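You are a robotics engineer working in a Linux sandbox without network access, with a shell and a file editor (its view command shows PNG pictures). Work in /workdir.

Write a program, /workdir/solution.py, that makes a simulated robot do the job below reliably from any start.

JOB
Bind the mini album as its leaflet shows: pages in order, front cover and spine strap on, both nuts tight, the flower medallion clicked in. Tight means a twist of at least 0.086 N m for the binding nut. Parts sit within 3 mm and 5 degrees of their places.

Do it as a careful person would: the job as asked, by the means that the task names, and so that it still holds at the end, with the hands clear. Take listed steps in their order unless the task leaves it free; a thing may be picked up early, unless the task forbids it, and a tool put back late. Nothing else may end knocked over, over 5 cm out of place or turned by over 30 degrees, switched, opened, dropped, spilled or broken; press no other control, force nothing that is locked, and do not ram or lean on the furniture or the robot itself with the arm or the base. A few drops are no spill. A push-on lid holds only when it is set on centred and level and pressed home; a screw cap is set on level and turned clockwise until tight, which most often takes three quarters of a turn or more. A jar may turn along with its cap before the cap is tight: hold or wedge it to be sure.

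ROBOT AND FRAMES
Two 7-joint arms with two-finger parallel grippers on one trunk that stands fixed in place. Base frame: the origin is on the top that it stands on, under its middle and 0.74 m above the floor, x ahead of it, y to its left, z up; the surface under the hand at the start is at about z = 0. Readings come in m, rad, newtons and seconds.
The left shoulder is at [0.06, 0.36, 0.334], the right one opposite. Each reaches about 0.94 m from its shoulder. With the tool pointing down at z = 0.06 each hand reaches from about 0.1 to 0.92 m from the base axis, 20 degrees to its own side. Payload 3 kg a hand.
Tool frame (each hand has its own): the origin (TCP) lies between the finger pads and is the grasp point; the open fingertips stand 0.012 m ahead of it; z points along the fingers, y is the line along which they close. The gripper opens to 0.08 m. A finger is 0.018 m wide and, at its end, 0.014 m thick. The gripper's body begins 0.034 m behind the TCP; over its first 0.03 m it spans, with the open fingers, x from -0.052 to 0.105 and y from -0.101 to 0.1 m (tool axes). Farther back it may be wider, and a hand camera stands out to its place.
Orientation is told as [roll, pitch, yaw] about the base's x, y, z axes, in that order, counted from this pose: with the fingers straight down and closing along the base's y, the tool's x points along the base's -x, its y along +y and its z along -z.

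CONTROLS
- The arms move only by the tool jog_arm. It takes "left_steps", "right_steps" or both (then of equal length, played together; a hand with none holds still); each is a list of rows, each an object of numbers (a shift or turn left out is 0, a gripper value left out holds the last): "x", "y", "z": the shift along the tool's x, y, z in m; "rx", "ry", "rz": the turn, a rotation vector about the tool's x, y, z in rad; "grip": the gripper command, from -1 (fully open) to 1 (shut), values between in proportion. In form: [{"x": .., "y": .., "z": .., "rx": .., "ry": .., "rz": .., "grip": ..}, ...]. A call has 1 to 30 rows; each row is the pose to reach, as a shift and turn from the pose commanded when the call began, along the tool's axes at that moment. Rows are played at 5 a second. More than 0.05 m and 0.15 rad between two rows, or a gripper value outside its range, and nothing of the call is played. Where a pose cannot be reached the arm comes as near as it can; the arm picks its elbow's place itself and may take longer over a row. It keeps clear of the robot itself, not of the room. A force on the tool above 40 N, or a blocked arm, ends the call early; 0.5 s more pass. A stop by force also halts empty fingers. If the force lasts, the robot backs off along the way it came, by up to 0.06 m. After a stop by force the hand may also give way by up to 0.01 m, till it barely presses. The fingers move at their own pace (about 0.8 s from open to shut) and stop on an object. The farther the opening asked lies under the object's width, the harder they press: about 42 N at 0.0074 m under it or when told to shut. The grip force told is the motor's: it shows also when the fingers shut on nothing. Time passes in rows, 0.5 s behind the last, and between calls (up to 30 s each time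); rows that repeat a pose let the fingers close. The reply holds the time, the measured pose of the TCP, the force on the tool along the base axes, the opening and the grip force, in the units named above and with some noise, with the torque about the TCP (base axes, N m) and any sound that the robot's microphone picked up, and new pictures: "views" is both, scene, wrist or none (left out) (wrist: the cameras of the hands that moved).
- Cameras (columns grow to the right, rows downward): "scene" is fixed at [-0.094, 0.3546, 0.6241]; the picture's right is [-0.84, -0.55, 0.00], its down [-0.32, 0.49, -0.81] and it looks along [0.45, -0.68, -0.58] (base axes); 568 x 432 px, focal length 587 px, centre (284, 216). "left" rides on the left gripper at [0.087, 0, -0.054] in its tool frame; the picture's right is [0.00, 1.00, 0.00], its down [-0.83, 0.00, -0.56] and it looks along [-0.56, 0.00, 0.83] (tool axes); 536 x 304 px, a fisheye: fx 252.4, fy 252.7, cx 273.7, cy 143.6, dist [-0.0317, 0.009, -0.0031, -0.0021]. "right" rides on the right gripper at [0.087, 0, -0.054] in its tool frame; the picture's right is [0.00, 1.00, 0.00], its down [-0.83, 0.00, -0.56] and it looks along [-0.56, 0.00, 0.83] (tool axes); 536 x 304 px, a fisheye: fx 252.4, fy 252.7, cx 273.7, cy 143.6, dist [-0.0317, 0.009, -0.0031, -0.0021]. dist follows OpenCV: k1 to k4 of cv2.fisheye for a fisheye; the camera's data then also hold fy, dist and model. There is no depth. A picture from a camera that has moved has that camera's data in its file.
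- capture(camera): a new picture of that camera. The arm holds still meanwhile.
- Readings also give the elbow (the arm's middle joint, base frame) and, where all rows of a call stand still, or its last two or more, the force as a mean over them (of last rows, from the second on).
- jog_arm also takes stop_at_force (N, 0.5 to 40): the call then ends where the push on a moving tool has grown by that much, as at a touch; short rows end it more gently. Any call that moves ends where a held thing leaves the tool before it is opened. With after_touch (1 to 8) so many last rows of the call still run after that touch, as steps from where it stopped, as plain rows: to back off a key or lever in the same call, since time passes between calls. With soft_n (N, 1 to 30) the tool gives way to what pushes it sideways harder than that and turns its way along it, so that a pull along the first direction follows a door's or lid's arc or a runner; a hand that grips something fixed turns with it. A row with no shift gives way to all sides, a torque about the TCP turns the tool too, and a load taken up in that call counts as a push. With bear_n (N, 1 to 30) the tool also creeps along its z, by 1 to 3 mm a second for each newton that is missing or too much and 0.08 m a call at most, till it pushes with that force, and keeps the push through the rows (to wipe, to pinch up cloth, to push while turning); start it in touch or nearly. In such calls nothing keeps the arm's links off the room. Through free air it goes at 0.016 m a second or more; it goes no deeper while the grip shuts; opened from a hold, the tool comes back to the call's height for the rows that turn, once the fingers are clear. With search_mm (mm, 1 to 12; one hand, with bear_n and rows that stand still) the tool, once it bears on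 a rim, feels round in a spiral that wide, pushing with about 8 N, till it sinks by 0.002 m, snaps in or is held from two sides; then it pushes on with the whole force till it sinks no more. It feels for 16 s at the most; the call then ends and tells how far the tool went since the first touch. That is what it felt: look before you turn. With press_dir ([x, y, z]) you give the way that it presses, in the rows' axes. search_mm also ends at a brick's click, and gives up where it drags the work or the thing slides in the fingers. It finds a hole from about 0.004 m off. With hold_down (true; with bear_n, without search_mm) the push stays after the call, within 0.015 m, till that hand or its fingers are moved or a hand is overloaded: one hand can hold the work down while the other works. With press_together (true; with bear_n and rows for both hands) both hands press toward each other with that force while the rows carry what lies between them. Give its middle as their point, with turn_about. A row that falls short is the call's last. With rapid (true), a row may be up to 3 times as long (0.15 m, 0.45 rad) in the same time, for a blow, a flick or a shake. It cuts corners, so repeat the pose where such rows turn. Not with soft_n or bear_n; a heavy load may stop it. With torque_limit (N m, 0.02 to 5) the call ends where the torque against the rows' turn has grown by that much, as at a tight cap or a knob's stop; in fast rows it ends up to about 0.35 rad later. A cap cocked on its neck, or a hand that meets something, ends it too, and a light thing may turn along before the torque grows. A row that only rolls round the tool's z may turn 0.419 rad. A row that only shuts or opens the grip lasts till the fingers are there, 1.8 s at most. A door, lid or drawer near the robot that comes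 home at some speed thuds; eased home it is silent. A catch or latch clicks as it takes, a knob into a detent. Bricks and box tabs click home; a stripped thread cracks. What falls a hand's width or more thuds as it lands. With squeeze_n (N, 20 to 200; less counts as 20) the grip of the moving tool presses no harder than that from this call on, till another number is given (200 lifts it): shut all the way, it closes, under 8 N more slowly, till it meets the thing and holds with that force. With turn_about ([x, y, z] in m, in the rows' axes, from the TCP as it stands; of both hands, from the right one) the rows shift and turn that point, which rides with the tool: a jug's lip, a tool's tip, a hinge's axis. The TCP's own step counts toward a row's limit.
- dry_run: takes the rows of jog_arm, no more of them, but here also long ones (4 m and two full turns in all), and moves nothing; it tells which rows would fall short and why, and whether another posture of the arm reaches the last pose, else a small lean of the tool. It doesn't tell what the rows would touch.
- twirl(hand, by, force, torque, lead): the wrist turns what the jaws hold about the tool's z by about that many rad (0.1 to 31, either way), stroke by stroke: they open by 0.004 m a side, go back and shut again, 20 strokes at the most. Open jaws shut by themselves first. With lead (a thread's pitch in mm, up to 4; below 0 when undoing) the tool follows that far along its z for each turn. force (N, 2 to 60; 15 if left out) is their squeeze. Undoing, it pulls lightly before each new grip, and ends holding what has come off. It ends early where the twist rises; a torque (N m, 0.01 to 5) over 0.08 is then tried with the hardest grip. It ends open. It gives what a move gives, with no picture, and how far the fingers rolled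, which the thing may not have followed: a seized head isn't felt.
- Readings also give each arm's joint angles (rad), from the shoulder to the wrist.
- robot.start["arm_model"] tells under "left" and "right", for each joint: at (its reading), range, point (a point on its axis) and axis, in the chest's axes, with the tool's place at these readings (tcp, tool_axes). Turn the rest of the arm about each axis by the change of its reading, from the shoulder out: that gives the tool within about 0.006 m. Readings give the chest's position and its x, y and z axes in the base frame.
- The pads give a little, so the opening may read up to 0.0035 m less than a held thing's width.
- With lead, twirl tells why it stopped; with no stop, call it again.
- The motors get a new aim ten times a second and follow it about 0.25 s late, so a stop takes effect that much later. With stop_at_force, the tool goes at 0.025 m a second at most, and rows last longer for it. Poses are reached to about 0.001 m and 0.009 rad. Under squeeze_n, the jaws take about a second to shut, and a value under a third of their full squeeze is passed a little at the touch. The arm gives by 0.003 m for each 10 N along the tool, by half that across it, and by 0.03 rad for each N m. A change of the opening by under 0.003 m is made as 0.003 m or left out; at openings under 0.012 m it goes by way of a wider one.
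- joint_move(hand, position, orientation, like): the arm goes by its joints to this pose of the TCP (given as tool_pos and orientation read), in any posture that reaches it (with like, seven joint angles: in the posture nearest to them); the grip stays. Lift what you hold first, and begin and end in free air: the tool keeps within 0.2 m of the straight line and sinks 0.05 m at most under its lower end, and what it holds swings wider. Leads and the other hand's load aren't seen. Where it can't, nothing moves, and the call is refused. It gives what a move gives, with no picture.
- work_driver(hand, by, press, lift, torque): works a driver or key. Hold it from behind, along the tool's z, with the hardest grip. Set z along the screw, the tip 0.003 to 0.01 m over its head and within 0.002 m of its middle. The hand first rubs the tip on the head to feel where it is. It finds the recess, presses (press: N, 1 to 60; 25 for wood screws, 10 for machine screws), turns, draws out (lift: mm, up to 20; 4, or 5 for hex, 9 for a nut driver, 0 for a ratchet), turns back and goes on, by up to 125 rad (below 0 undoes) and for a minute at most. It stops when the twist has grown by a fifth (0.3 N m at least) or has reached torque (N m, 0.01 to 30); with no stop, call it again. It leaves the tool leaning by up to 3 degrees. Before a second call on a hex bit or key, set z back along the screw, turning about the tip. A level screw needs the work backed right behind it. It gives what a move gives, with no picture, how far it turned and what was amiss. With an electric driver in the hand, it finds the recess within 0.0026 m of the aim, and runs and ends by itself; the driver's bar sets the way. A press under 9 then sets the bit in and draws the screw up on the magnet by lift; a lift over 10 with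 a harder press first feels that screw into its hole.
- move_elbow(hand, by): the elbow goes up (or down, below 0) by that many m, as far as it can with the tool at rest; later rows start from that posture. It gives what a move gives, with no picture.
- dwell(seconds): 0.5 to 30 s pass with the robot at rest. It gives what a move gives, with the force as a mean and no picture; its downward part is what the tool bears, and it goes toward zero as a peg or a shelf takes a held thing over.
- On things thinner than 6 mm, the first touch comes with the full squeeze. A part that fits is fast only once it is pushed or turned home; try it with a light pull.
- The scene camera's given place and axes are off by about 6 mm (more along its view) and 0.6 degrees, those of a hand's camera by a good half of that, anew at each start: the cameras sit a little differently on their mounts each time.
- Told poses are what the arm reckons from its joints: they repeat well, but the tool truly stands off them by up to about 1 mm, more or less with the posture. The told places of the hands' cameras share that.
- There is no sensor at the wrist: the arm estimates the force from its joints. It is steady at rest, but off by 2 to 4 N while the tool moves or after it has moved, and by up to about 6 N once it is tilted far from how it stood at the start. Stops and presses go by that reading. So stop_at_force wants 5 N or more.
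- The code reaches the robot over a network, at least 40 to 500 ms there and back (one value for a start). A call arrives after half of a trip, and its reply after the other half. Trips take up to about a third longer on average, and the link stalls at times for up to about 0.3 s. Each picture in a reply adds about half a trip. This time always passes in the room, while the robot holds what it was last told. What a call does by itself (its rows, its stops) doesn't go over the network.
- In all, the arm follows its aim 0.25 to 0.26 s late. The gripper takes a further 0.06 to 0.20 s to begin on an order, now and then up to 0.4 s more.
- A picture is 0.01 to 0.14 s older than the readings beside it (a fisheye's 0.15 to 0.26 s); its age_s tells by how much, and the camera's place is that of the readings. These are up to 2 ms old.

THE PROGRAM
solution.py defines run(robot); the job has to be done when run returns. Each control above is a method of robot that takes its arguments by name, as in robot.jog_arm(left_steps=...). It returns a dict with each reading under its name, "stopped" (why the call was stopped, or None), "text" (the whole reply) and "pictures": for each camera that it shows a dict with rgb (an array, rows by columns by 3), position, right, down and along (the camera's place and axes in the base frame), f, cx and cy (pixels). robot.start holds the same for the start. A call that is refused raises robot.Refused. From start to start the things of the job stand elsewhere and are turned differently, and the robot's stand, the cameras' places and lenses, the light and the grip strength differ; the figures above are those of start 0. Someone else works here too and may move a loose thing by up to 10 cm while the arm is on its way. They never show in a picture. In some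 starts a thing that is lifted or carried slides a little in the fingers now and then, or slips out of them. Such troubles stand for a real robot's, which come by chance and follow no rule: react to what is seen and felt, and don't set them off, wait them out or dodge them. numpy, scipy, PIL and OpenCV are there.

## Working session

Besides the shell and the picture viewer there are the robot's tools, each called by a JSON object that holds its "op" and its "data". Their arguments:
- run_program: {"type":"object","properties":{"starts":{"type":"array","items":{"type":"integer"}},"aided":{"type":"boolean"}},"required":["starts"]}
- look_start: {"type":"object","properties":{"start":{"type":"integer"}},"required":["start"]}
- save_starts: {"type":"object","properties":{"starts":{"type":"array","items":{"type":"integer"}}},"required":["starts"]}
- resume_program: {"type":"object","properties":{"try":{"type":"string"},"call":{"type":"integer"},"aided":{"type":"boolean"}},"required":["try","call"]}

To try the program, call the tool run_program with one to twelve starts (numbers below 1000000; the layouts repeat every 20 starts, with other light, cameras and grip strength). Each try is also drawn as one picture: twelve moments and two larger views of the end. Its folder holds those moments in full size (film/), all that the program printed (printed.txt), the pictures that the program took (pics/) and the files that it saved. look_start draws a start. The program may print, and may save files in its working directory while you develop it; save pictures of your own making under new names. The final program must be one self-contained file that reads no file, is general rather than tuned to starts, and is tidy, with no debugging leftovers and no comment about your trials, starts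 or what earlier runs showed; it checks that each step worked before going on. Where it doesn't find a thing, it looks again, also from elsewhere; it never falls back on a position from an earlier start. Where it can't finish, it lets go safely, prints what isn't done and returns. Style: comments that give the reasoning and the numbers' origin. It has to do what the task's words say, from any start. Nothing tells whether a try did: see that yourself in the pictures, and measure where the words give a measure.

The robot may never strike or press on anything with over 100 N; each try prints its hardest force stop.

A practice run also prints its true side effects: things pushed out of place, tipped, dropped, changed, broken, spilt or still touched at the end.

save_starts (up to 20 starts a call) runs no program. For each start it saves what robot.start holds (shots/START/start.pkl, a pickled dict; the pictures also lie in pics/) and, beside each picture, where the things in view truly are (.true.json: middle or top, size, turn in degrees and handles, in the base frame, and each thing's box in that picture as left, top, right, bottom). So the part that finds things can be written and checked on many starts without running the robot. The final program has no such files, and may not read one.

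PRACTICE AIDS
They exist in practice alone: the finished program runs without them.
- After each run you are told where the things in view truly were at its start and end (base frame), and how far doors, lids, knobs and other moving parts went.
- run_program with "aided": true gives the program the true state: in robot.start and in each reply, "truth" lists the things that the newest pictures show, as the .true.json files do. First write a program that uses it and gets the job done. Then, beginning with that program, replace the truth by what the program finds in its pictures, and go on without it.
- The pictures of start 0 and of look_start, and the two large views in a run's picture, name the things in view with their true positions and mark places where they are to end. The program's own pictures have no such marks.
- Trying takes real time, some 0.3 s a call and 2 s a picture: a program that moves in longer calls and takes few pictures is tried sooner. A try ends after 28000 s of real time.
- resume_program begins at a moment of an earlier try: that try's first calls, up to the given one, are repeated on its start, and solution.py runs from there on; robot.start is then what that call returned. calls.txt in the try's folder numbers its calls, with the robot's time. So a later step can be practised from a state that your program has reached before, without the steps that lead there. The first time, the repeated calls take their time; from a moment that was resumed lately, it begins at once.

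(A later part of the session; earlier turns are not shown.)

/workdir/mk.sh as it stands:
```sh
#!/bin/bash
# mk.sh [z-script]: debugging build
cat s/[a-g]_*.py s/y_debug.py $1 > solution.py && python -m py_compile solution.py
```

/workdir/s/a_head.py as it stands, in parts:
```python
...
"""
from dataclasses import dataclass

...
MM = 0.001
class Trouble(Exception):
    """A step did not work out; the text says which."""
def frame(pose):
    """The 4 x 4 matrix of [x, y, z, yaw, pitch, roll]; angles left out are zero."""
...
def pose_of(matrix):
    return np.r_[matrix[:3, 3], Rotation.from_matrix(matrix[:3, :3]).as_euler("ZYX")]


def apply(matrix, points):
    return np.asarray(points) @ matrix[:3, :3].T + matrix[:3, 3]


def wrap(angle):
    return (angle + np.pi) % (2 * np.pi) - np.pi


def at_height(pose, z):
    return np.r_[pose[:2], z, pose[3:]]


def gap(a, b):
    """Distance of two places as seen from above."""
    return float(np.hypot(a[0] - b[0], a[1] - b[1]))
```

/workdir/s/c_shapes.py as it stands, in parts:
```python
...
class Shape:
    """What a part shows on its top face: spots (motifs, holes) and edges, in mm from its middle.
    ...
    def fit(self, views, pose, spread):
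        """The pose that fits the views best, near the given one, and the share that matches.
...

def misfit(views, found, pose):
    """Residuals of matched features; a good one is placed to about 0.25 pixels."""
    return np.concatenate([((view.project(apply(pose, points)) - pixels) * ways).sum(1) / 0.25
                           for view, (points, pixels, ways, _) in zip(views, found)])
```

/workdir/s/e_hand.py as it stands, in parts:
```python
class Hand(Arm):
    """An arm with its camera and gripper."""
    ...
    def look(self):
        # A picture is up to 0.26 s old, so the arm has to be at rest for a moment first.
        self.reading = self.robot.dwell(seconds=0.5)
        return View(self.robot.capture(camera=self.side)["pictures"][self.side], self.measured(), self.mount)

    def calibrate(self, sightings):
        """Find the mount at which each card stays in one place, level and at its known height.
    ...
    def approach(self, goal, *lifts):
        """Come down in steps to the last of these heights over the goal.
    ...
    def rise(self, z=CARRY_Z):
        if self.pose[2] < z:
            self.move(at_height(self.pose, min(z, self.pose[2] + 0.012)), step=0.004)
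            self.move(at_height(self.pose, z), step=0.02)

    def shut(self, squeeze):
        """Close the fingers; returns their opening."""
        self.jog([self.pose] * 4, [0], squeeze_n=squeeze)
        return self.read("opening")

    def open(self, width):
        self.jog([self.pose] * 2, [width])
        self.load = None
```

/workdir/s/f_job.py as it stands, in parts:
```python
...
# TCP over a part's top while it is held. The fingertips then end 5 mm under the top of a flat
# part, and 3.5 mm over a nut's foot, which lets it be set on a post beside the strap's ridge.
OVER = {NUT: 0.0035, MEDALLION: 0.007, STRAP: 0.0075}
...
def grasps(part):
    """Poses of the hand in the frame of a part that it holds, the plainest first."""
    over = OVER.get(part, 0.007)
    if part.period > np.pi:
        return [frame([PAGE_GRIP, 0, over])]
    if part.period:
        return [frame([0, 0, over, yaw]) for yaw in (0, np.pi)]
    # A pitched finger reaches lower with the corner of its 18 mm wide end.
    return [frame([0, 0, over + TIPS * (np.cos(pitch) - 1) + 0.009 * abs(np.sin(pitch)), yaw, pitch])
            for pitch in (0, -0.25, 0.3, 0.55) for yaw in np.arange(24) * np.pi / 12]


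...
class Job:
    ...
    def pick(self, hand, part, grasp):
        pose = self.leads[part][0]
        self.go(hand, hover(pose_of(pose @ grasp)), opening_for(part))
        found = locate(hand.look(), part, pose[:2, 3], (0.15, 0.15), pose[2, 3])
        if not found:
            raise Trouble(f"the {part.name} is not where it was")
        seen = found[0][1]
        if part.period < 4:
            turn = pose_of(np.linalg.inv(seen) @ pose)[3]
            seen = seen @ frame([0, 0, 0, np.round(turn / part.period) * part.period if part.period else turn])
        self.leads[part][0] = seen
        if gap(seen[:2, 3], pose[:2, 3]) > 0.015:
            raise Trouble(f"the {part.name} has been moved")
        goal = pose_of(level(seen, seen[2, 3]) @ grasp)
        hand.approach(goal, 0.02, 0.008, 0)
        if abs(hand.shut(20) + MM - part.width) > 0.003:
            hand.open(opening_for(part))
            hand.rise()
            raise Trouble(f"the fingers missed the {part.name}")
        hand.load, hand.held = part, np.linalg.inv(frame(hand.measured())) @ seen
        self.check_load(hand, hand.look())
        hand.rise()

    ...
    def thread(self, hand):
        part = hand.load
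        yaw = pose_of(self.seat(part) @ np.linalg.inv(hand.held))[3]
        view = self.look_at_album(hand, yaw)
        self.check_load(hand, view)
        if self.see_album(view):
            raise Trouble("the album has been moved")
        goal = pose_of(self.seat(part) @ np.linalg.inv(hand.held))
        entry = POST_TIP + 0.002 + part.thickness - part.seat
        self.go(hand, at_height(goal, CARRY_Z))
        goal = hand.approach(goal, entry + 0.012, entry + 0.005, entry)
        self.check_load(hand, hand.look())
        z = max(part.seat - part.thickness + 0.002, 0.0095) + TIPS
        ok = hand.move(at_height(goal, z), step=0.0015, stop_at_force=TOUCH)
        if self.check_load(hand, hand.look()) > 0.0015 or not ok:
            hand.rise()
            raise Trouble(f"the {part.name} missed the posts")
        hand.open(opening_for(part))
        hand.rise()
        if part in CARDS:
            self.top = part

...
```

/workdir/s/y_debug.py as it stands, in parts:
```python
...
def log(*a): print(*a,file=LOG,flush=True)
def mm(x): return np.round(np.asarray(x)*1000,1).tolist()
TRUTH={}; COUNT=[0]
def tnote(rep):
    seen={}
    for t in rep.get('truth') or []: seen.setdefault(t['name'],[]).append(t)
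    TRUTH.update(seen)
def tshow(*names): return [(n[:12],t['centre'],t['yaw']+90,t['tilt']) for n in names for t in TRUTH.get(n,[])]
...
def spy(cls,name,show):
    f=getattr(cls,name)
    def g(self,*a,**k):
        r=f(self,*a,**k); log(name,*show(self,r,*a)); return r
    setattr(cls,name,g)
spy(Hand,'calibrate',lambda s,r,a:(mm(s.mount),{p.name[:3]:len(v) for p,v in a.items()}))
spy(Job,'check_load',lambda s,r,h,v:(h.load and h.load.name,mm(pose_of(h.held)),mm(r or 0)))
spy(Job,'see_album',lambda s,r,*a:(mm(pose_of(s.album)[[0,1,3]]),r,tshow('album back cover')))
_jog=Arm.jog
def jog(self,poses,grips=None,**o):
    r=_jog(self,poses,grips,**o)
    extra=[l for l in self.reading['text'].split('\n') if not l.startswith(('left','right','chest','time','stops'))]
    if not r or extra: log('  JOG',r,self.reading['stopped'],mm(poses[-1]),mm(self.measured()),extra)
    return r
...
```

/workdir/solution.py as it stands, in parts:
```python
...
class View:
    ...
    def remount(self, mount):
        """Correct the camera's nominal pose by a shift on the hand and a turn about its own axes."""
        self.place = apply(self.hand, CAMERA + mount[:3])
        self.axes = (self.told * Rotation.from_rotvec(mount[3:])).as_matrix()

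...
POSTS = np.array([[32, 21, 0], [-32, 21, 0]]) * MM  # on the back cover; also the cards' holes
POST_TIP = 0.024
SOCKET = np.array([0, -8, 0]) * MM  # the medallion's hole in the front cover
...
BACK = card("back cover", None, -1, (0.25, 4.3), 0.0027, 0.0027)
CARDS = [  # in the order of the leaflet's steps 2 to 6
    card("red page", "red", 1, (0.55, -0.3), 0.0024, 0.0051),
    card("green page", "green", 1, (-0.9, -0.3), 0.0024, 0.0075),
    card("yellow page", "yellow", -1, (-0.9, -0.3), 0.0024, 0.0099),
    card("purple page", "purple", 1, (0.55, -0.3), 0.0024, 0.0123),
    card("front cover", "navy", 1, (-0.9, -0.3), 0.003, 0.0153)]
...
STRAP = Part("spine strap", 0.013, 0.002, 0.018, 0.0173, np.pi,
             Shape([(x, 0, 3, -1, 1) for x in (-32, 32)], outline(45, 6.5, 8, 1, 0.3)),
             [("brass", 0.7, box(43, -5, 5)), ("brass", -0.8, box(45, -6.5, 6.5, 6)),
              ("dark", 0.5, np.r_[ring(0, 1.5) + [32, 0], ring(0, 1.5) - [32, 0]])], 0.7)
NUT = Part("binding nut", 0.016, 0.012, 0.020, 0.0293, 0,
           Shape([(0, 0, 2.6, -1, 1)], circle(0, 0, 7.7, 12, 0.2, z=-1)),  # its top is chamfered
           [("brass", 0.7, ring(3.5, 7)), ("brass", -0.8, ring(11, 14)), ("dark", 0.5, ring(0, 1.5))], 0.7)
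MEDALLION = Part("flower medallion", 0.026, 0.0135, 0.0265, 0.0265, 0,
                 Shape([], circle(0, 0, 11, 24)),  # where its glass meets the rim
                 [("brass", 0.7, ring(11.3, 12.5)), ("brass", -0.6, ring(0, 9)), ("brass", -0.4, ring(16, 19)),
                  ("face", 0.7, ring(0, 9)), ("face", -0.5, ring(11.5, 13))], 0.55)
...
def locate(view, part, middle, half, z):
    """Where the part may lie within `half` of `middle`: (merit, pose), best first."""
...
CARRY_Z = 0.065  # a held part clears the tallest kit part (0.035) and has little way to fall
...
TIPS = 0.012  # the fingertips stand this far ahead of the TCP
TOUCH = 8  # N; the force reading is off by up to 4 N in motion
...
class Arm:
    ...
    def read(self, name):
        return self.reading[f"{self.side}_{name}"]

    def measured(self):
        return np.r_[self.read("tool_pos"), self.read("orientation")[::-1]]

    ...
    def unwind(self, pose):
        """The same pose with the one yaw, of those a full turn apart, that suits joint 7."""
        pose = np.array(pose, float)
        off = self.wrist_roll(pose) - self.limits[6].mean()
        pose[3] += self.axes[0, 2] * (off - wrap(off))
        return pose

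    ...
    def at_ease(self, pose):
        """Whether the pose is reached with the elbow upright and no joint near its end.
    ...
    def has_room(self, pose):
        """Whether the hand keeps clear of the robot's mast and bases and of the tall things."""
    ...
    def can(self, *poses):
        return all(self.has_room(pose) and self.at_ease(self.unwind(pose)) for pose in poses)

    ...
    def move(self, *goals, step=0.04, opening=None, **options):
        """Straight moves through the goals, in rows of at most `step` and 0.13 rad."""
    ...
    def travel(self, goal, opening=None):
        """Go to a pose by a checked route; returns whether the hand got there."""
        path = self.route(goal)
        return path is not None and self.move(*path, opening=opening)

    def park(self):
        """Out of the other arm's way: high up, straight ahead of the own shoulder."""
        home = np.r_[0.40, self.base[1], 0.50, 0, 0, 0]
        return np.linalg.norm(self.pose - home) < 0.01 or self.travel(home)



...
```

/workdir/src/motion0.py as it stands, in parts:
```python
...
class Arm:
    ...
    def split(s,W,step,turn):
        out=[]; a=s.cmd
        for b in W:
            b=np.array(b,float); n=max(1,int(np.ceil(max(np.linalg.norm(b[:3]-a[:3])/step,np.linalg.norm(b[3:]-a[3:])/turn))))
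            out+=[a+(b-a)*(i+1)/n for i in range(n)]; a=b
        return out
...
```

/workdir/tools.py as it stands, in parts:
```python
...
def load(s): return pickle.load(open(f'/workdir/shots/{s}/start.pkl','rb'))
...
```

View /workdir/v/a.png

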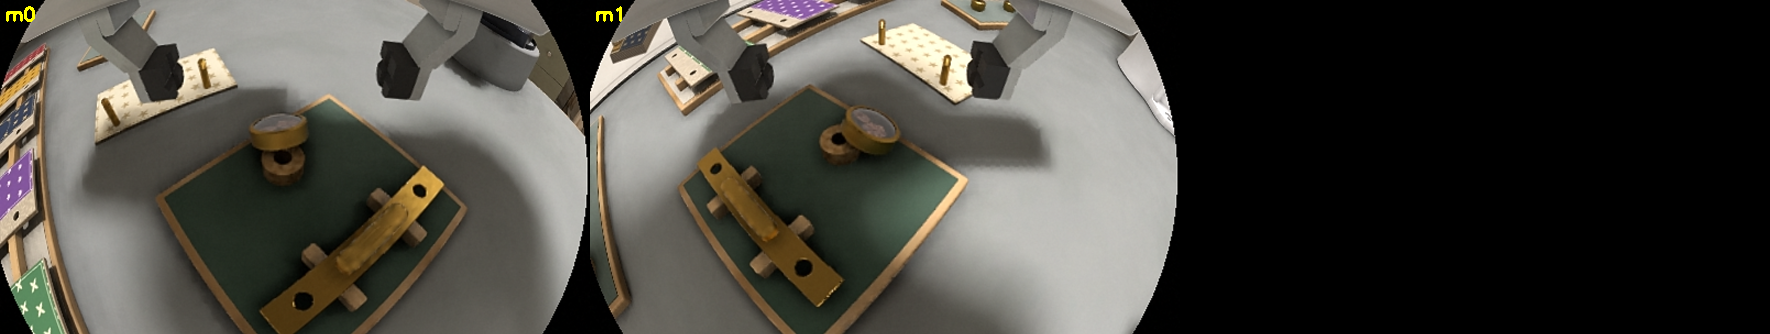

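```bash
cd /workdir && mv s/f_job.py src/f_job_old.py && python - <<'E'
import re
s=open('s/e_hand.py').read()
s=s[:s.index('    def open(self, width):')]+'''    def open(self, width):
        self.jog([self.pose] * 2, [width])
        self.load = None

    def grips(self, part):
        """Whether the opening suits this part; the pads give by 1 to 3.5 mm."""
        return abs(self.read("opening") + MM - part.width) < 0.003

    def see_load(self, view, on_support=False):
        """Measure the part in the fingers anew; returns its pose.

        The camera tells a small part's direction well and its distance poorly. While the part
        still rests on its support the height is known; later it can only have slid down or tipped.
        """
        part = self.load
        if not self.grips(part):
            raise Trouble(f"the {part.name} has slipped out of the fingers")
        if part.width > 0.03:
            spread = [0.005, 0.002, 0.004, 0.05, 0.1, 0.02]
        elif on_support:
            spread = [0.002, 0.002, 0.0001, 0.05, 0.003, 0.003]
        else:
            spread = [0.0002, 0.0002, 0.003, 0.02, 0.05 if part.period else 0.003, 0.003]
        tips = (0, 0.07, -0.07, 0.16, -0.16, 0.3, -0.3) if part.period else (0,)
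        last = view.hand @ self.held
        guesses = [last @ frame([0, 0, z, 0, tip]) for tip in tips for z in (0, -0.003, 0.003)]
        pose, share = part.shape.best_fit([view], guesses, spread)
        if share > 0.4:
            self.held = np.linalg.inv(view.hand) @ pose
        return view.hand @ self.held
'''
open('s/e_hand.py','w').write(s)
s=open('s/c_shapes.py').read()
s=s.replace('''

def misfit(''','''
    def best_fit(self, views, guesses, spread):
        """The best of the fits from several guesses, as a fit only finds what is within 3 mm."""
        best = guesses[0], 0.0
        for guess in guesses:
            best = max(best, self.fit(views, guess, spread), key=lambda fit: fit[1])
            if best[1] > 0.85:
                break
        return best


def misfit(''')
open('s/c_shapes.py','w').write(s)
E
cat > s/f_find.py <<'E'

# ------------------------------------------------------------------------------ finding things

LOOSE = [0.005, 0.005, 0.004, 0.1, 0.02, 0.02]  # how far off a card's first sighting may be
FLAT = [0.005, 0.005, 0.0003, 0.1, 0.002, 0.002]  # the same for one that is known to lie flat
# Hand poses (x, y, z, yaw, pitch) from which the left camera covers the top before the robot.
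LEFT_VIEWS = [(0.30, 0.06, 0.2, 0, 0.5), (0.35, 0, 0.18, 0, 0.15), (0.35, -0.25, 0.18, 0, 0.15),
              (0.29, -0.27, 0.2, 0, 0.5), (0.28, -0.1, 0.2, 0, 0.5), (0.29, -0.15, 0.19, -1.5, 0.2),
              (0.22, -0.12, 0.19, -2.7, 0.2)]
# The right camera's are counted from the y of the rightmost card, as a wall may stand beyond it.
RIGHT_VIEWS = [(0.33, 0.06, 0.2, 0, 0.5), (0.35, 0.16, 0.18, 0, 0.15), (0.33, 0.28, 0.19, 0, 0.35),
               (0.3, 0.3, 0.19, 1.4, 0.2)]


def level(pose, z):
    """The frame at the same place and yaw, level and at height z."""
    x, y, _, yaw, _, _ = pose_of(pose)
    return frame([x, y, z, yaw])


def apart(a, b):
    """Distance of two frames as seen from above."""
    return gap(a[:2, 3], b[:2, 3])


def turn_between(a, b):
    return pose_of(np.linalg.inv(a) @ b)[3]


def hover(pose):
    return at_height(pose, max(CARRY_Z, pose[2] + 0.04))


class Lookout:
    """Both hands, and what their cameras have found."""

    def __init__(self, robot):
        self.robot = robot
        self.hands = self.left, self.right = Hand(robot, "left"), Hand(robot, "right")
        self.leads = {}  # for each loose part: where it may lie, likeliest first
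        self.album = None  # the album's frame, on the table
        self.top = BACK  # the card that lies uppermost on it
        self.views = []
        self.viewpoints = {self.left: LEFT_VIEWS}

    def go(self, hand, pose, opening=None):
        other = self.right if hand is self.left else self.left
        if not (other.park() and hand.travel(pose, opening)):
            raise Trouble(f"the {hand.side} hand did not get to {np.round(pose[:4], 2).tolist()}")

    def look_round(self, hand, poses):
        for pose in poses:
            try:
                self.go(hand, np.r_[pose, 0], None if hand.load else 0.08)
                yield hand.look()
            except Trouble as trouble:
                print("Skipping a viewpoint:", trouble)

    @staticmethod
    def scan(views, part, z):
        """Sightings of a part in wide views: (merit, view, pose), best first."""
        return sorted(((merit, view, pose) for view in views
                       for merit, pose in locate(view, part, (0.3, view.place[1]), (0.24, 0.3), z)),
                      key=lambda sighting: -sighting[0])

    def first_look(self, hand):
        """Look round with one hand, and calibrate its camera on the cards that it sees."""
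        views, sightings = list(self.look_round(hand, self.viewpoints[hand])), {}
        for part in [BACK] + CARDS:
            seen = [(view, pose) for merit, view, pose in self.scan(views, part, part.rest) if merit > 1.8]
            seen = [(view, pose) for view, pose in seen
                    if apart(pose, seen[0][1]) < 0.011 and abs(turn_between(pose, seen[0][1])) < 0.1]
            if seen:
                sightings[part] = seen
        if not sightings:
            raise Trouble(f"the {hand.side} camera sees no card")
        hand.calibrate(sightings)
        for view in views:
            view.remount(hand.mount)
        self.views += views
        for part, ((view, pose), *_) in sightings.items():
            self.leads.setdefault(part, [part.shape.fit([view], pose, LOOSE)[0]])

    def survey(self):
        for hand in self.hands:
            hand.park()
        self.first_look(self.left)
        row = sorted((self.leads[part][0] for part in CARDS if part in self.leads), key=lambda pose: pose[1, 3])
        for hand in self.hands:
            hand.row = row[-1]
        self.viewpoints[self.right] = np.add(RIGHT_VIEWS, [0, row[0][1, 3], 0, 0, 0])
        self.first_look(self.right)
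        self.album = level(self.leads.pop(BACK)[0], 0)
        for part in (STRAP, MEDALLION, NUT):
            leads = []
            for _, _, pose in self.scan(self.views, part, part.rest):
                if all(apart(pose, other) > 0.012 for other in leads):
                    leads.append(pose)
            self.leads[part] = leads[:4]

    def search(self, part, near):
        """Look for a part again from all viewpoints, the nearest first; yields what may be it."""
        for hand in self.hands:
            for view in self.look_round(hand, sorted(self.viewpoints[hand], key=lambda pose: gap(pose, near))):
                seen = [sighting for z in (part.thickness, part.rest) for sighting in self.scan([view], part, z)]
                for merit, _, pose in sorted(seen, key=lambda sighting: -sighting[0])[:2]:
                    if merit > 1.6:
                        yield pose

    def look_at_album(self, hand, yaw):
        """A close picture of the whole album, from beside it if a held card would hide it."""
        over = frame(np.r_[self.album[:3, 3], yaw])
        for side in (0.09, -0.09) if hand.load in CARDS else (0, 0.05, -0.05):
            for ahead in (0.02, 0):
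                pose = np.r_[apply(over, [ahead, side, CARRY_Z]), yaw, 0, 0]
                if hand.can(pose):
                    self.go(hand, pose)
                    return hand.look()
        raise Trouble("the album cannot be looked at")

    def see_album(self, view):
        """Measure the album by its top card; returns how far it has turned since the last look."""
        last = level(self.album, self.top.seat)
        guesses = [last] + [level(pose, self.top.seat) for _, pose in
                            locate(view, self.top, last[:2, 3], (0.16, 0.16), self.top.seat)]
        pose, share = self.top.shape.best_fit([view], guesses, FLAT)
        if share < 0.5:
            raise Trouble("the album is not where it was")
        self.album = level(pose, 0)
        if apart(pose, last) > 0.015:
            raise Trouble("the album has been moved")
        return turn_between(last, pose)
E
cat > s/g_job.py <<'E'

# ----------------------------------------------------------------------------------------- job

PAGE_GRIP = -0.004  # between the rails (0.018 from a card's middle), a little away from the brush
# TCP over a part's top while it is held. The fingertips then end 5 mm under the top of a flat
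# part, and 3.5 mm over a nut's foot, which lets it be set on a post beside the strap's ridge.
OVER = {NUT: 0.0035, MEDALLION: 0.007, STRAP: 0.0075}
NUT_START = 0.034  # a nut's top when its thread meets the post's
NUT_TURNS = 6  # from there to its seat


def opening_for(part):
    return part.width + 0.014


def grasps(part):
    """Poses of the hand in the frame of a part that it holds, the plainest first."""
    over = OVER.get(part, 0.007)
    if part.period:
        return [frame([PAGE_GRIP * (part in CARDS), 0, over, yaw]) for yaw in (0, np.pi)]
    # A pitched finger reaches lower with the corner of its 18 mm wide end.
    return [frame([0, 0, over + TIPS * (np.cos(pitch) - 1) + 0.009 * abs(np.sin(pitch)), yaw, pitch])
            for pitch in (0, -0.25, 0.3, 0.55) for yaw in wrap(np.arange(24) * np.pi / 12)]


class Job(Lookout):
    def __init__(self, robot):
        super().__init__(robot)
        self.post = POSTS[0]  # the one that gets the next nut

    def seats(self, part, album, held):
        """Poses of a hand that holds the part as `held` and has it in its place on the album."""
        place = {STRAP: POSTS.mean(0), MEDALLION: SOCKET, NUT: self.post}.get(part, np.zeros(3))
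        if part.period:
            yaws = np.arange(0, 6, part.period)
        else:
            yaws = np.arange(24) * np.pi / 12
        hands = [album @ frame([*place[:2], part.seat, yaw]) @ np.linalg.inv(held) for yaw in yaws]
        if part is MEDALLION:  # the fingers close along the spine, clear of the strap
            hands = [pose for pose in hands if abs(np.sin(turn_between(album, pose))) > 0.75]
        return [pose_of(pose) for pose in hands]

    def option(self, part, pose, album):
        """A hand and a grasp that take the part at this pose and bring it to the album."""
        for hand in self.hands:
            pass
        options = [(hand, grasp) for grasp in grasps(part) for hand in self.hands]
        options.sort(key=lambda option: (round(abs(pose_of(option[1])[4]), 2), option[0] is self.right,
                                         abs(pose_of(pose @ option[1])[3])))
        for hand, grasp in options:
            goal = pose_of(pose @ grasp)
            if hand.can(goal, hover(goal)) and any(map(hand.can, self.seats(part, album, np.linalg.inv(grasp)))):
                return hand, grasp
        return None

    # ----- picking up

    def close_look(self, hand, part, lead):
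        """The part's pose from the hand's present place, or None if it is not about."""
        found = locate(hand.look(), part, lead[:2, 3], (0.15, 0.15), lead[2, 3])
        found = [(merit - 4 * apart(pose, lead), pose) for merit, pose in found if merit > 1.6]
        if not found:
            return None
        pose = max(found, key=lambda sighting: sighting[0])[1]
        if part.period < 4:  # of the yaws at which it looks the same, keep the lead's
            turn = turn_between(pose, lead)
            pose = pose @ frame([0, 0, 0, np.round(turn / part.period) * part.period if part.period else turn])
        return level(pose, pose[2, 3])

    def pick(self, part, lead):
        """Follow a lead and take the part; returns the hand that holds it, or None."""
        for _ in range(3):
            option = self.option(part, lead, self.album)
            if option is None:
                return None
            hand, grasp = option
            self.go(hand, hover(pose_of(lead @ grasp)), opening_for(part))
            last, lead = lead, self.close_look(hand, part, lead)
            if lead is None:
                return None
            if apart(lead, last) < 0.015 and abs(turn_between(lead, last)) < 0.2:
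                break
        else:
            return None
        self.leads[part].insert(0, lead)
        goal = pose_of(lead @ grasp)
        hand.approach(at_height(goal, max(goal[2], TIPS + 0.0003)), 0.02, 0.008, 0)
        hand.shut(20)
        if not hand.grips(part):
            hand.open(opening_for(part))
            raise Trouble(f"the fingers missed the {part.name}")
        self.leads[part].pop(0)
        hand.load, hand.held = part, np.linalg.inv(frame(hand.measured())) @ lead
        hand.see_load(hand.look(), on_support=True)
        hand.rise()
        return hand

    def fetch(self, part):
        """The hand that holds the part, after taking it from wherever it lies."""
        leads = self.leads.setdefault(part, [])
        near = leads[0][:2, 3] if leads else self.album[:2, 3]
        for hand in self.hands:
            if hand.load is part:
                if hand.grips(part):
                    return hand
                near = hand.pose
                leads.insert(0, level(frame(hand.pose) @ hand.held, part.thickness))
                hand.open(opening_for(part))
        while leads:
            if hand := self.pick(part, leads.pop(0)):
                return hand
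        for lead in self.search(part, near):
            if hand := self.pick(part, lead):
                return hand
        raise Trouble(f"the {part.name} is not to be found")

    def put_in(self, part, place):
        for _ in range(5):
            try:
                return place(self.fetch(part))
            except Trouble as trouble:
                print("Trying again:", trouble)
                for hand in self.hands:
                    hand.rise()
        raise Trouble(f"the {part.name} is not in its place")

    # ----- setting down

    def line_up(self, hand, lowest):
        """Bring the load over its place, down to this height of its top; returns the hand's aim."""
        part = hand.load

        def aim():
            poses = [pose for pose in self.seats(part, self.album, hand.held) if hand.can(pose)]
            if not poses:
                raise Trouble(f"the {hand.side} hand does not reach the album")
            return min(poses, key=lambda pose: abs(hand.unwind(pose)[3] - hand.pose[3]))

        view = self.look_at_album(hand, aim()[3])
        hand.see_load(view)
        self.see_album(view)
        self.go(hand, at_height(aim(), CARRY_Z))
        lift = lowest - part.seat
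        hand.approach(aim(), lift + 0.014)
        hand.see_load(hand.look())
        return hand.approach(aim(), lift + 0.008, lift + 0.004, lift)

    def thread(self, hand):
        """Lower a card or the strap on to both posts and let it drop the rest of the way."""
        part = hand.load
        goal = self.line_up(hand, POST_TIP + 0.002 + part.thickness)
        # The fingertips stop 2 mm over the stack, which they would drag, and over the nut board.
        z = max(part.seat - part.thickness + 0.002, 0.0095) + TIPS
        hand.move(at_height(goal, z), step=0.0015, stop_at_force=TOUCH)
        holes = apply(hand.see_load(hand.look()), POSTS - (part is STRAP) * POSTS.mean(0))
        if holes[:, 2].max() > POST_TIP:
            raise Trouble(f"the {part.name} missed the posts")
        hand.open(opening_for(part))
        hand.rise()
        if part in CARDS:
            self.top = part

    def start_nut(self, hand):
        goal = self.line_up(hand, POST_TIP + 0.002 + NUT.thickness)
        hand.move(at_height(goal, goal[2] + NUT_START - NUT.seat - MM), step=0.0008, stop_at_force=TOUCH)
        if hand.see_load(hand.look())[2, 3] > NUT_START + MM:
            raise Trouble("the nut missed its post")
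        hand.open(opening_for(NUT))
        hand.rise()

    def stroke(self, hand, start, angle, step, squeeze, press):
        """Grip the nut, turn it clockwise while bearing on it, let go and turn back."""
        turns = np.linspace(0, angle, int(np.ceil(angle / step)) + 1)
        back = np.linspace(angle, 0, int(np.ceil(angle / 0.41)) + 1)
        poses = [start] + [start - [0, 0, press, turn, 0, 0] for turn in turns]
        grips = [0] + [None] * (len(turns) + 1) + [0.024]
        poses += [start - [0, 0, 0, turn, 0, 0] for turn in np.r_[angle, back]]
        if not hand.jog(poses, grips, squeeze_n=squeeze):
            raise Trouble("a stroke on the nut was stopped")

    def sweep_at(self, hand, place):
        """The longest clockwise turn that the hand can make here: its first yaw and its angle."""
        first = hand.unwind(np.r_[place, 0, 0, 0])[3]
        yaws = first + np.arange(-31, 32) * 0.205
        good = [hand.has_room(pose) and hand.at_ease(pose) for pose in (np.r_[place, yaw, 0, 0] for yaw in yaws)]
        runs = [(len(list(takewhile(bool, good[i::-1][:17]))) - 1, -abs(yaws[i] - 1.64), i) for i in range(len(yaws))]
        count, _, i = max(runs)
        return yaws[i], count * 0.205

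    def screw(self):
        hand = self.left
        place = apply(self.album, self.post) + [0, 0, 0.0388]
        yaw, angle = self.sweep_at(hand, place)
        start = np.r_[place, yaw, 0, 0]
        self.go(hand, at_height(start, CARRY_Z), 0.024)
        start = hand.approach(start, 0.015, 0.006, 0)
        for _ in range(int(5 * 2 * np.pi / angle)):
            self.stroke(hand, start, angle, 0.41, 20, 0.0012)
        hand.rise()

    def click_in(self, hand):
        goal = self.line_up(hand, MEDALLION.seat + 0.007)
        hand.move(at_height(goal, goal[2] + 0.0005), step=0.0008, stop_at_force=TOUCH)
        if hand.see_load(hand.look())[2, 3] > MEDALLION.seat + 0.003:
            raise Trouble("the medallion missed its hole")
        hand.open(opening_for(MEDALLION))
        hand.rise(0.046)
E
sed -i 's/^from dataclasses import dataclass/from dataclasses import dataclass\nfrom itertools import takewhile/; /^from scipy.optimize/d' s/a_head.py
python - <<'E'
s=open('/workdir/s/y_debug.py').read()
s=s.replace("spy(Job,'check_load',lambda s,r,h,v:(h.load and h.load.name,mm(pose_of(h.held)),mm(r or 0)))","spy(Hand,'see_load',lambda s,r,*a:(s.load.name,'held',mm(pose_of(s.held)),'at',mm(pose_of(r)),'share %.2f'%SHARE[0],near(s.load,r)))")
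s=s.replace("spy(Job,'see_album',lambda s,r,*a:(mm(pose_of(s.album)[[0,1,3]]),r,tshow('album back cover')))","""spy(Lookout,'see_album',lambda s,r,*a:(mm(pose_of(s.album)[[0,1,3]]),'share %.2f'%SHARE[0],near(BACK,s.album)))
SHARE=[0]
_bf=Shape.best_fit
def bf(self,*a):
    r=_bf(self,*a); SHARE[0]=r[1]; return r
Shape.best_fit=bf
def near(part,pose):
    ts=[t for n in TRUTH for t in TRUTH[n] if part.name.split()[-1] in n and (part.name.split()[-1]!='cover' or part.name in n) and 'board' not in n]
    if not ts or pose is None: return ''
    t=min(ts,key=lambda t:gap(t['centre'],pose[:2,3])); return 'T',mm(t['centre']),round(wrap(np.radians(t['yaw']+90))*1000),t['tilt'],mm(t['foot_top_z'])
spy(Job,'close_look',lambda s,r,h,p,l:(p.name,r is not None and mm(pose_of(r)),near(p,r)))
_print=print
def print(*a): _print(*a); log('PRINT',*a)
PARTS={p.name:p for p in [BACK,STRAP,NUT,MEDALLION]+CARDS}
def checkpoint(J,name):
    r=J.robot.dwell(seconds=0.5)
    L=lambda x: None if x is None else np.round(x,6).tolist()
    st=dict(time=r['time'],leads={p.name:[L(x) for x in l] for p,l in J.leads.items()},album=L(J.album),top=J.top.name,post=L(J.post),count=COUNT[0],
        hands=[dict(mount=L(h.mount),row=L(h.row),pose=L(h.pose),held=L(h.held),load=h.load and h.load.name,vp=L(J.viewpoints[h])) for h in J.hands],model={k:J.model[k] for k in J.model})
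    json.dump(st,open('cp_%s.json'%name,'w')); log('CHECKPOINT',name,r['time'])
def restore(robot,st):
    for k,v in st['model'].items(): robot.start.setdefault(k,v)
    robot.start.update(st['model'])
    J=Job(robot); J.model=st['model']; A=lambda x: None if x is None else np.array(x)
    J.leads={PARTS[n]:[A(x) for x in l] for n,l in st['leads'].items()}; J.album=A(st['album']); J.top=PARTS[st['top']]; J.post=A(st['post']); COUNT[0]=st['count']
    for h,s in zip(J.hands,st['hands']):
        h.mount,h.row,h.pose,h.held,h.load=A(s['mount']),A(s['row']),A(s['pose']),A(s['held']),PARTS.get(s['load']); J.viewpoints[h]=A(s['vp'])
    return J
def fresh(robot):
    tnote(robot.start); J=Job(robot); J.model=json.loads(json.dumps({k:robot.start[k] for k in ('arm_model','chest position')},default=lambda x:x.tolist())); return J""")
open('/workdir/s/y_debug.py','w').write(s)
E
cat > s/z_1.py <<'E'

def run(robot):
    J=fresh(robot); t=time.time(); J.survey(); log('cpu',time.time()-t)
    for p,l in J.leads.items(): log(p.name,[mm(pose_of(x)[:4]) for x in l])
    checkpoint(J,'survey')
    for part in CARDS+[STRAP]:
        J.put_in(part,J.thread); checkpoint(J,part.name.split()[0])
    for i in (0,1):
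        J.post=POSTS[i]
        J.put_in(NUT,J.start_nut); checkpoint(J,'nut%d'%i)
        J.left.look()
        J.screw(); J.left.look(); log(tshow('binding nut','album back cover')); checkpoint(J,'screwed%d'%i)
    J.put_in(MEDALLION,J.click_in); checkpoint(J,'medallion')
E
cat > res.py <<'E'
"""res.py RUN CHECKPOINT zscript : builds solution.py with the state embedded; prints the call to resume at"""
import sys,glob,json,subprocess,re
d=sorted(glob.glob('/workdir/runs/%s*'%sys.argv[1]))[0]
st=json.load(open(f'{d}/cp_{sys.argv[2]}.json'))
subprocess.run(['./mk.sh',sys.argv[3]])
open('/workdir/solution.py','a').write('\nSTATE=%r\n'%st)
L=[l for l in open(d+'/calls.txt') if 'dwell' in l]
def t(l): return float(re.findall(r'\d+\.\d+',l)[0])
print(d.split('/')[-1],st['time'],min(L,key=lambda l:abs(t(l)-st['time'])))
E
head -5 runs/026*/calls.txt; ./mk.sh s/z_1.py; python -c "import solution"
```

```text
1 0.1 s dry_run
2 3.4 s jog_arm
3 3.4 s dry_run
4 5.8 s jog_arm
5 5.9 s dry_run
```

{"op": "run_program", "data": {"starts": [30], "aided": true}}

```text
start 30: the program crashed; ended at 10 s after 8 calls; force stops 0; side effects: none; picture: runs/027_start30/film.png
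truly, at the start (base frame, m): album back cover middle [0.259, -0.169, 0.012], turned -88.0 degrees; album page middle [0.409, -0.333, 0.017], turned -90.0 degrees; album page middle [0.409, 0.019, 0.017], turned -90.0 degrees; album page middle [0.409, -0.245, 0.017], turned -90.0 degrees; album page middle [0.409, -0.069, 0.017], turned -90.0 degrees; album front cover middle [0.409, -0.157, 0.018], turned -90.0 degrees; spine strap middle [0.263, -0.023, 0.021], turned -69.0 degrees; binding nut middle [0.214, -0.291, 0.014], turned 121.0 degrees; binding nut middle [0.24, -0.334, 0.014], turned 121.0 degrees; flower medallion middle [0.281, -0.07, 0.02], turned -69.0 degrees; brush glue middle [0.445, 0.12, 0.068], turned -90.0 degrees; navy card back middle [0.452, 0.19, 0.019], turned -90.0 degrees; album leaflet middle [0.609, -0.24, 0.133], turned -87.0 degrees; charm leaflet middle [0.634, 0.36, 0.133], turned -90.0 degrees; inked core middle [0.38, 0.12, 0.02], turned -90.0 degrees; nut board middle [0.227, -0.313, 0.004], turned -59.0 degrees
truly, at the end (base frame, m): album back cover middle [0.259, -0.169, 0.012], turned -88.0 degrees; album page middle [0.409, -0.333, 0.017], turned -90.0 degrees; album page middle [0.409, 0.019, 0.017], turned -90.0 degrees; album page middle [0.409, -0.245, 0.017], turned -90.0 degrees; album page middle [0.409, -0.069, 0.017], turned -90.0 degrees; album front cover middle [0.409, -0.157, 0.018], turned -90.0 degrees; spine strap middle [0.263, -0.023, 0.021], turned -69.0 degrees; binding nut middle [0.214, -0.291, 0.014], turned 121.0 degrees; binding nut middle [0.24, -0.334, 0.014], turned 121.0 degrees; flower medallion middle [0.281, -0.07, 0.02], turned -69.0 degrees; glass cabochon middle [0.3, 0.12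, 0.018], turned -90.0 degrees; brush glue middle [0.445, 0.12, 0.068], turned -90.0 degrees; inked core middle [0.38, 0.12, 0.02], turned -90.0 degrees; trim board middle [0.272, -0.048, 0.008], turned -69.0 degrees; brass bezel middle [0.309, 0.19, 0.012], turned -90.0 degrees; right layer board middle [0.375, 0.155, 0.022], turned -90.0 degrees
Traceback (most recent call last):
  File "solution.py", line 1067, in run
    J=fresh(robot); t=time.time(); J.survey(); log('cpu',time.time()-t)
                                   ~~~~~~~~^^
  File "solution.py", line 749, in survey
    self.first_look(self.left)
    ~~~~~~~~~~~~~~~^^^^^^^^^^^
  File "solution.py", line 730, in first_look
    views, sightings = list(self.look_round(hand, self.viewpoints[hand])), {}
                       ~~~~^^^^^^^^^^^^^^^^^^^^^^^^^^^^^^^^^^^^^^^^^^^^^^
  File "solution.py", line 717, in look_round
    yield hand.look()
          ~~~~~~~~~^^
  File "solution.py", line 1018, in _look
    log('  v%03d'%COUNT[0],'t%.0f'%self.reading['time'],self.side,mm(self.measured()),'q3 %.2f'%self.read('joint angles')[2],'open',self.read('opening'),'F',self.read('contact_force'))
    ~~~^^^^^^^^^^^^^^^^^^^^^^^^^^^^^^^^^^^^^^^^^^^^^^^^^^^^^^^^^^^^^^^^^^^^^^^^^^^^^^^^^^^^^^^^^^^^^^^^^^^^^^^^^^^^^^^^^^^^^^^^^^^^^^^^^^^^^^^^^^^^^^^^^^^^^^^^^^^^^^^^^^^^^^^^^^^^^^^^^
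  File "solution.py", line 1006, in log
    def log(*a): print(*a,file=LOG,flush=True)
                 ~~~~~^^^^^^^^^^^^^^^^^^^^^^^^
TypeError: print() got an unexpected keyword argument 'file'
```

```bash
cd /workdir && sed -i 's/^def log(\*a): print(\*a,file=LOG,flush=True)/_print=print\ndef log(*a): _print(*a,file=LOG,flush=True)/' s/y_debug.py && python - <<'E'
s=open('/workdir/s/y_debug.py').read()
s=s.replace("_print=print\ndef print(*a): _print(*a); log('PRINT',*a)","def print(*a): _print(*a); log('PRINT',*a)")
open('/workdir/s/y_debug.py','w').write(s)
open('/workdir/mk.sh','w').write('''#!/bin/bash
cd /workdir
cat s/[a-h]_*.py s/y_debug.py $1 > solution.py
cat >> solution.py <<'X'

_run=run
def run(robot):
    import traceback
    try: _run(robot)
    except Exception: log(traceback.format_exc()); _print('FAILED',traceback.format_exc()[-300:])
X
''')
s=open('/workdir/res.py').read()
s=s.replace("def t(l): return float(re.findall(r'\\d+\\.\\d+',l)[0])","def t(l): return float(l.split()[1])")
open('/workdir/res.py','w').write(s)
E
./mk.sh s/z_1.py; python -m pyflakes solution.py 2>/dev/null | head; python -c "import solution"
```

```text
(no output)
```

{"op": "run_program", "data": {"starts": [30], "aided": true}}

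```text
start 30: the program ran to its end; ended at 1446 s after 1117 calls; force stops 0; side effects: none; picture: runs/028_start30/film.png
truly, at the start (base frame, m): album back cover middle [0.259, -0.169, 0.012], turned -88.0 degrees; album page middle [0.409, -0.333, 0.017], turned -90.0 degrees; album page middle [0.409, 0.019, 0.017], turned -90.0 degrees; album page middle [0.409, -0.245, 0.017], turned -90.0 degrees; album page middle [0.409, -0.069, 0.017], turned -90.0 degrees; album front cover middle [0.409, -0.157, 0.018], turned -90.0 degrees; spine strap middle [0.263, -0.023, 0.021], turned -69.0 degrees; binding nut middle [0.214, -0.291, 0.014], turned 121.0 degrees; binding nut middle [0.24, -0.334, 0.014], turned 121.0 degrees; flower medallion middle [0.281, -0.07, 0.02], turned -69.0 degrees; brush glue middle [0.445, 0.12, 0.068], turned -90.0 degrees; navy card back middle [0.452, 0.19, 0.019], turned -90.0 degrees; album leaflet middle [0.609, -0.24, 0.133], turned -87.0 degrees; charm leaflet middle [0.634, 0.36, 0.133], turned -90.0 degrees; inked core middle [0.38, 0.12, 0.02], turned -90.0 degrees; nut board middle [0.227, -0.313, 0.004], turned -59.0 degrees
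truly, at the end (base frame, m): album back cover middle [0.207, -0.143, 0.012], turned 157.0 degrees; album page middle [0.207, -0.143, 0.004], turned 157.0 degrees; album page middle [0.207, -0.143, 0.007], turned 157.0 degrees; album page middle [0.207, -0.143, 0.009], turned 157.0 degrees; album page middle [0.207, -0.143, 0.012], turned 157.0 degrees; album front cover middle [0.207, -0.143, 0.014], turned 157.0 degrees; spine strap middle [0.226, -0.151, 0.02], turned 157.0 degrees; binding nut middle [0.239, -0.122, 0.025], turned -128.0 degrees; binding nut middle [0.214, -0.181, 0.025], turned 164.0 degrees; flower medallion middle [0.292, -0.064, 0.02], turned -63.0 degrees; trim board middle [0.282, -0.043, 0.008], turned -63.0 degrees; page board middle [0.409, -0.157, 0.008], turned -90.0 degrees; glass cabochon middle [0.3, 0.12, 0.018], turned -90.0 degrees; inked core middle [0.38, 0.12, 0.02], turned -90.0 degrees; brush glue middle [0.445, 0.12, 0.068], turned -90.0 degrees; right layer board middle [0.375, 0.155, 0.022], turned -90.0 degrees
Trying again: the red page missed the posts
Trying again: the left hand did not get to [0.28, -0.08, 0.06, 0.03]
Trying again: the yellow page missed the posts
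Trying again: the yellow page missed the posts
Trying again: the spine strap missed the posts
Trying again: the nut missed its post
Trying again: the album has been moved
Trying again: the nut missed its post
Trying again: the flower medallion is not to be found
Trying again: the flower medallion is not to be found
Trying again: the flower medallion is not to be found
Skipping a viewpoint: the right hand did not get to [0.33, -0.05, 0.19, 0.0]
Trying again: the flower medallion is not to be found
Trying again: the flower medallion is not to be found
FAILED ^
  File "solution.py", line 1077, in run
    J.put_in(MEDALLION,J.click_in); checkpoint(J,'medallion')
    ~~~~~~~~^^^^^^^^^^^^^^^^^^^^^^
  File "solution.py", line 919, in put_in
    raise Trouble(f"the {part.name} is not in its place")
<run_path>.Trouble: the flower medallion is not in its place
```

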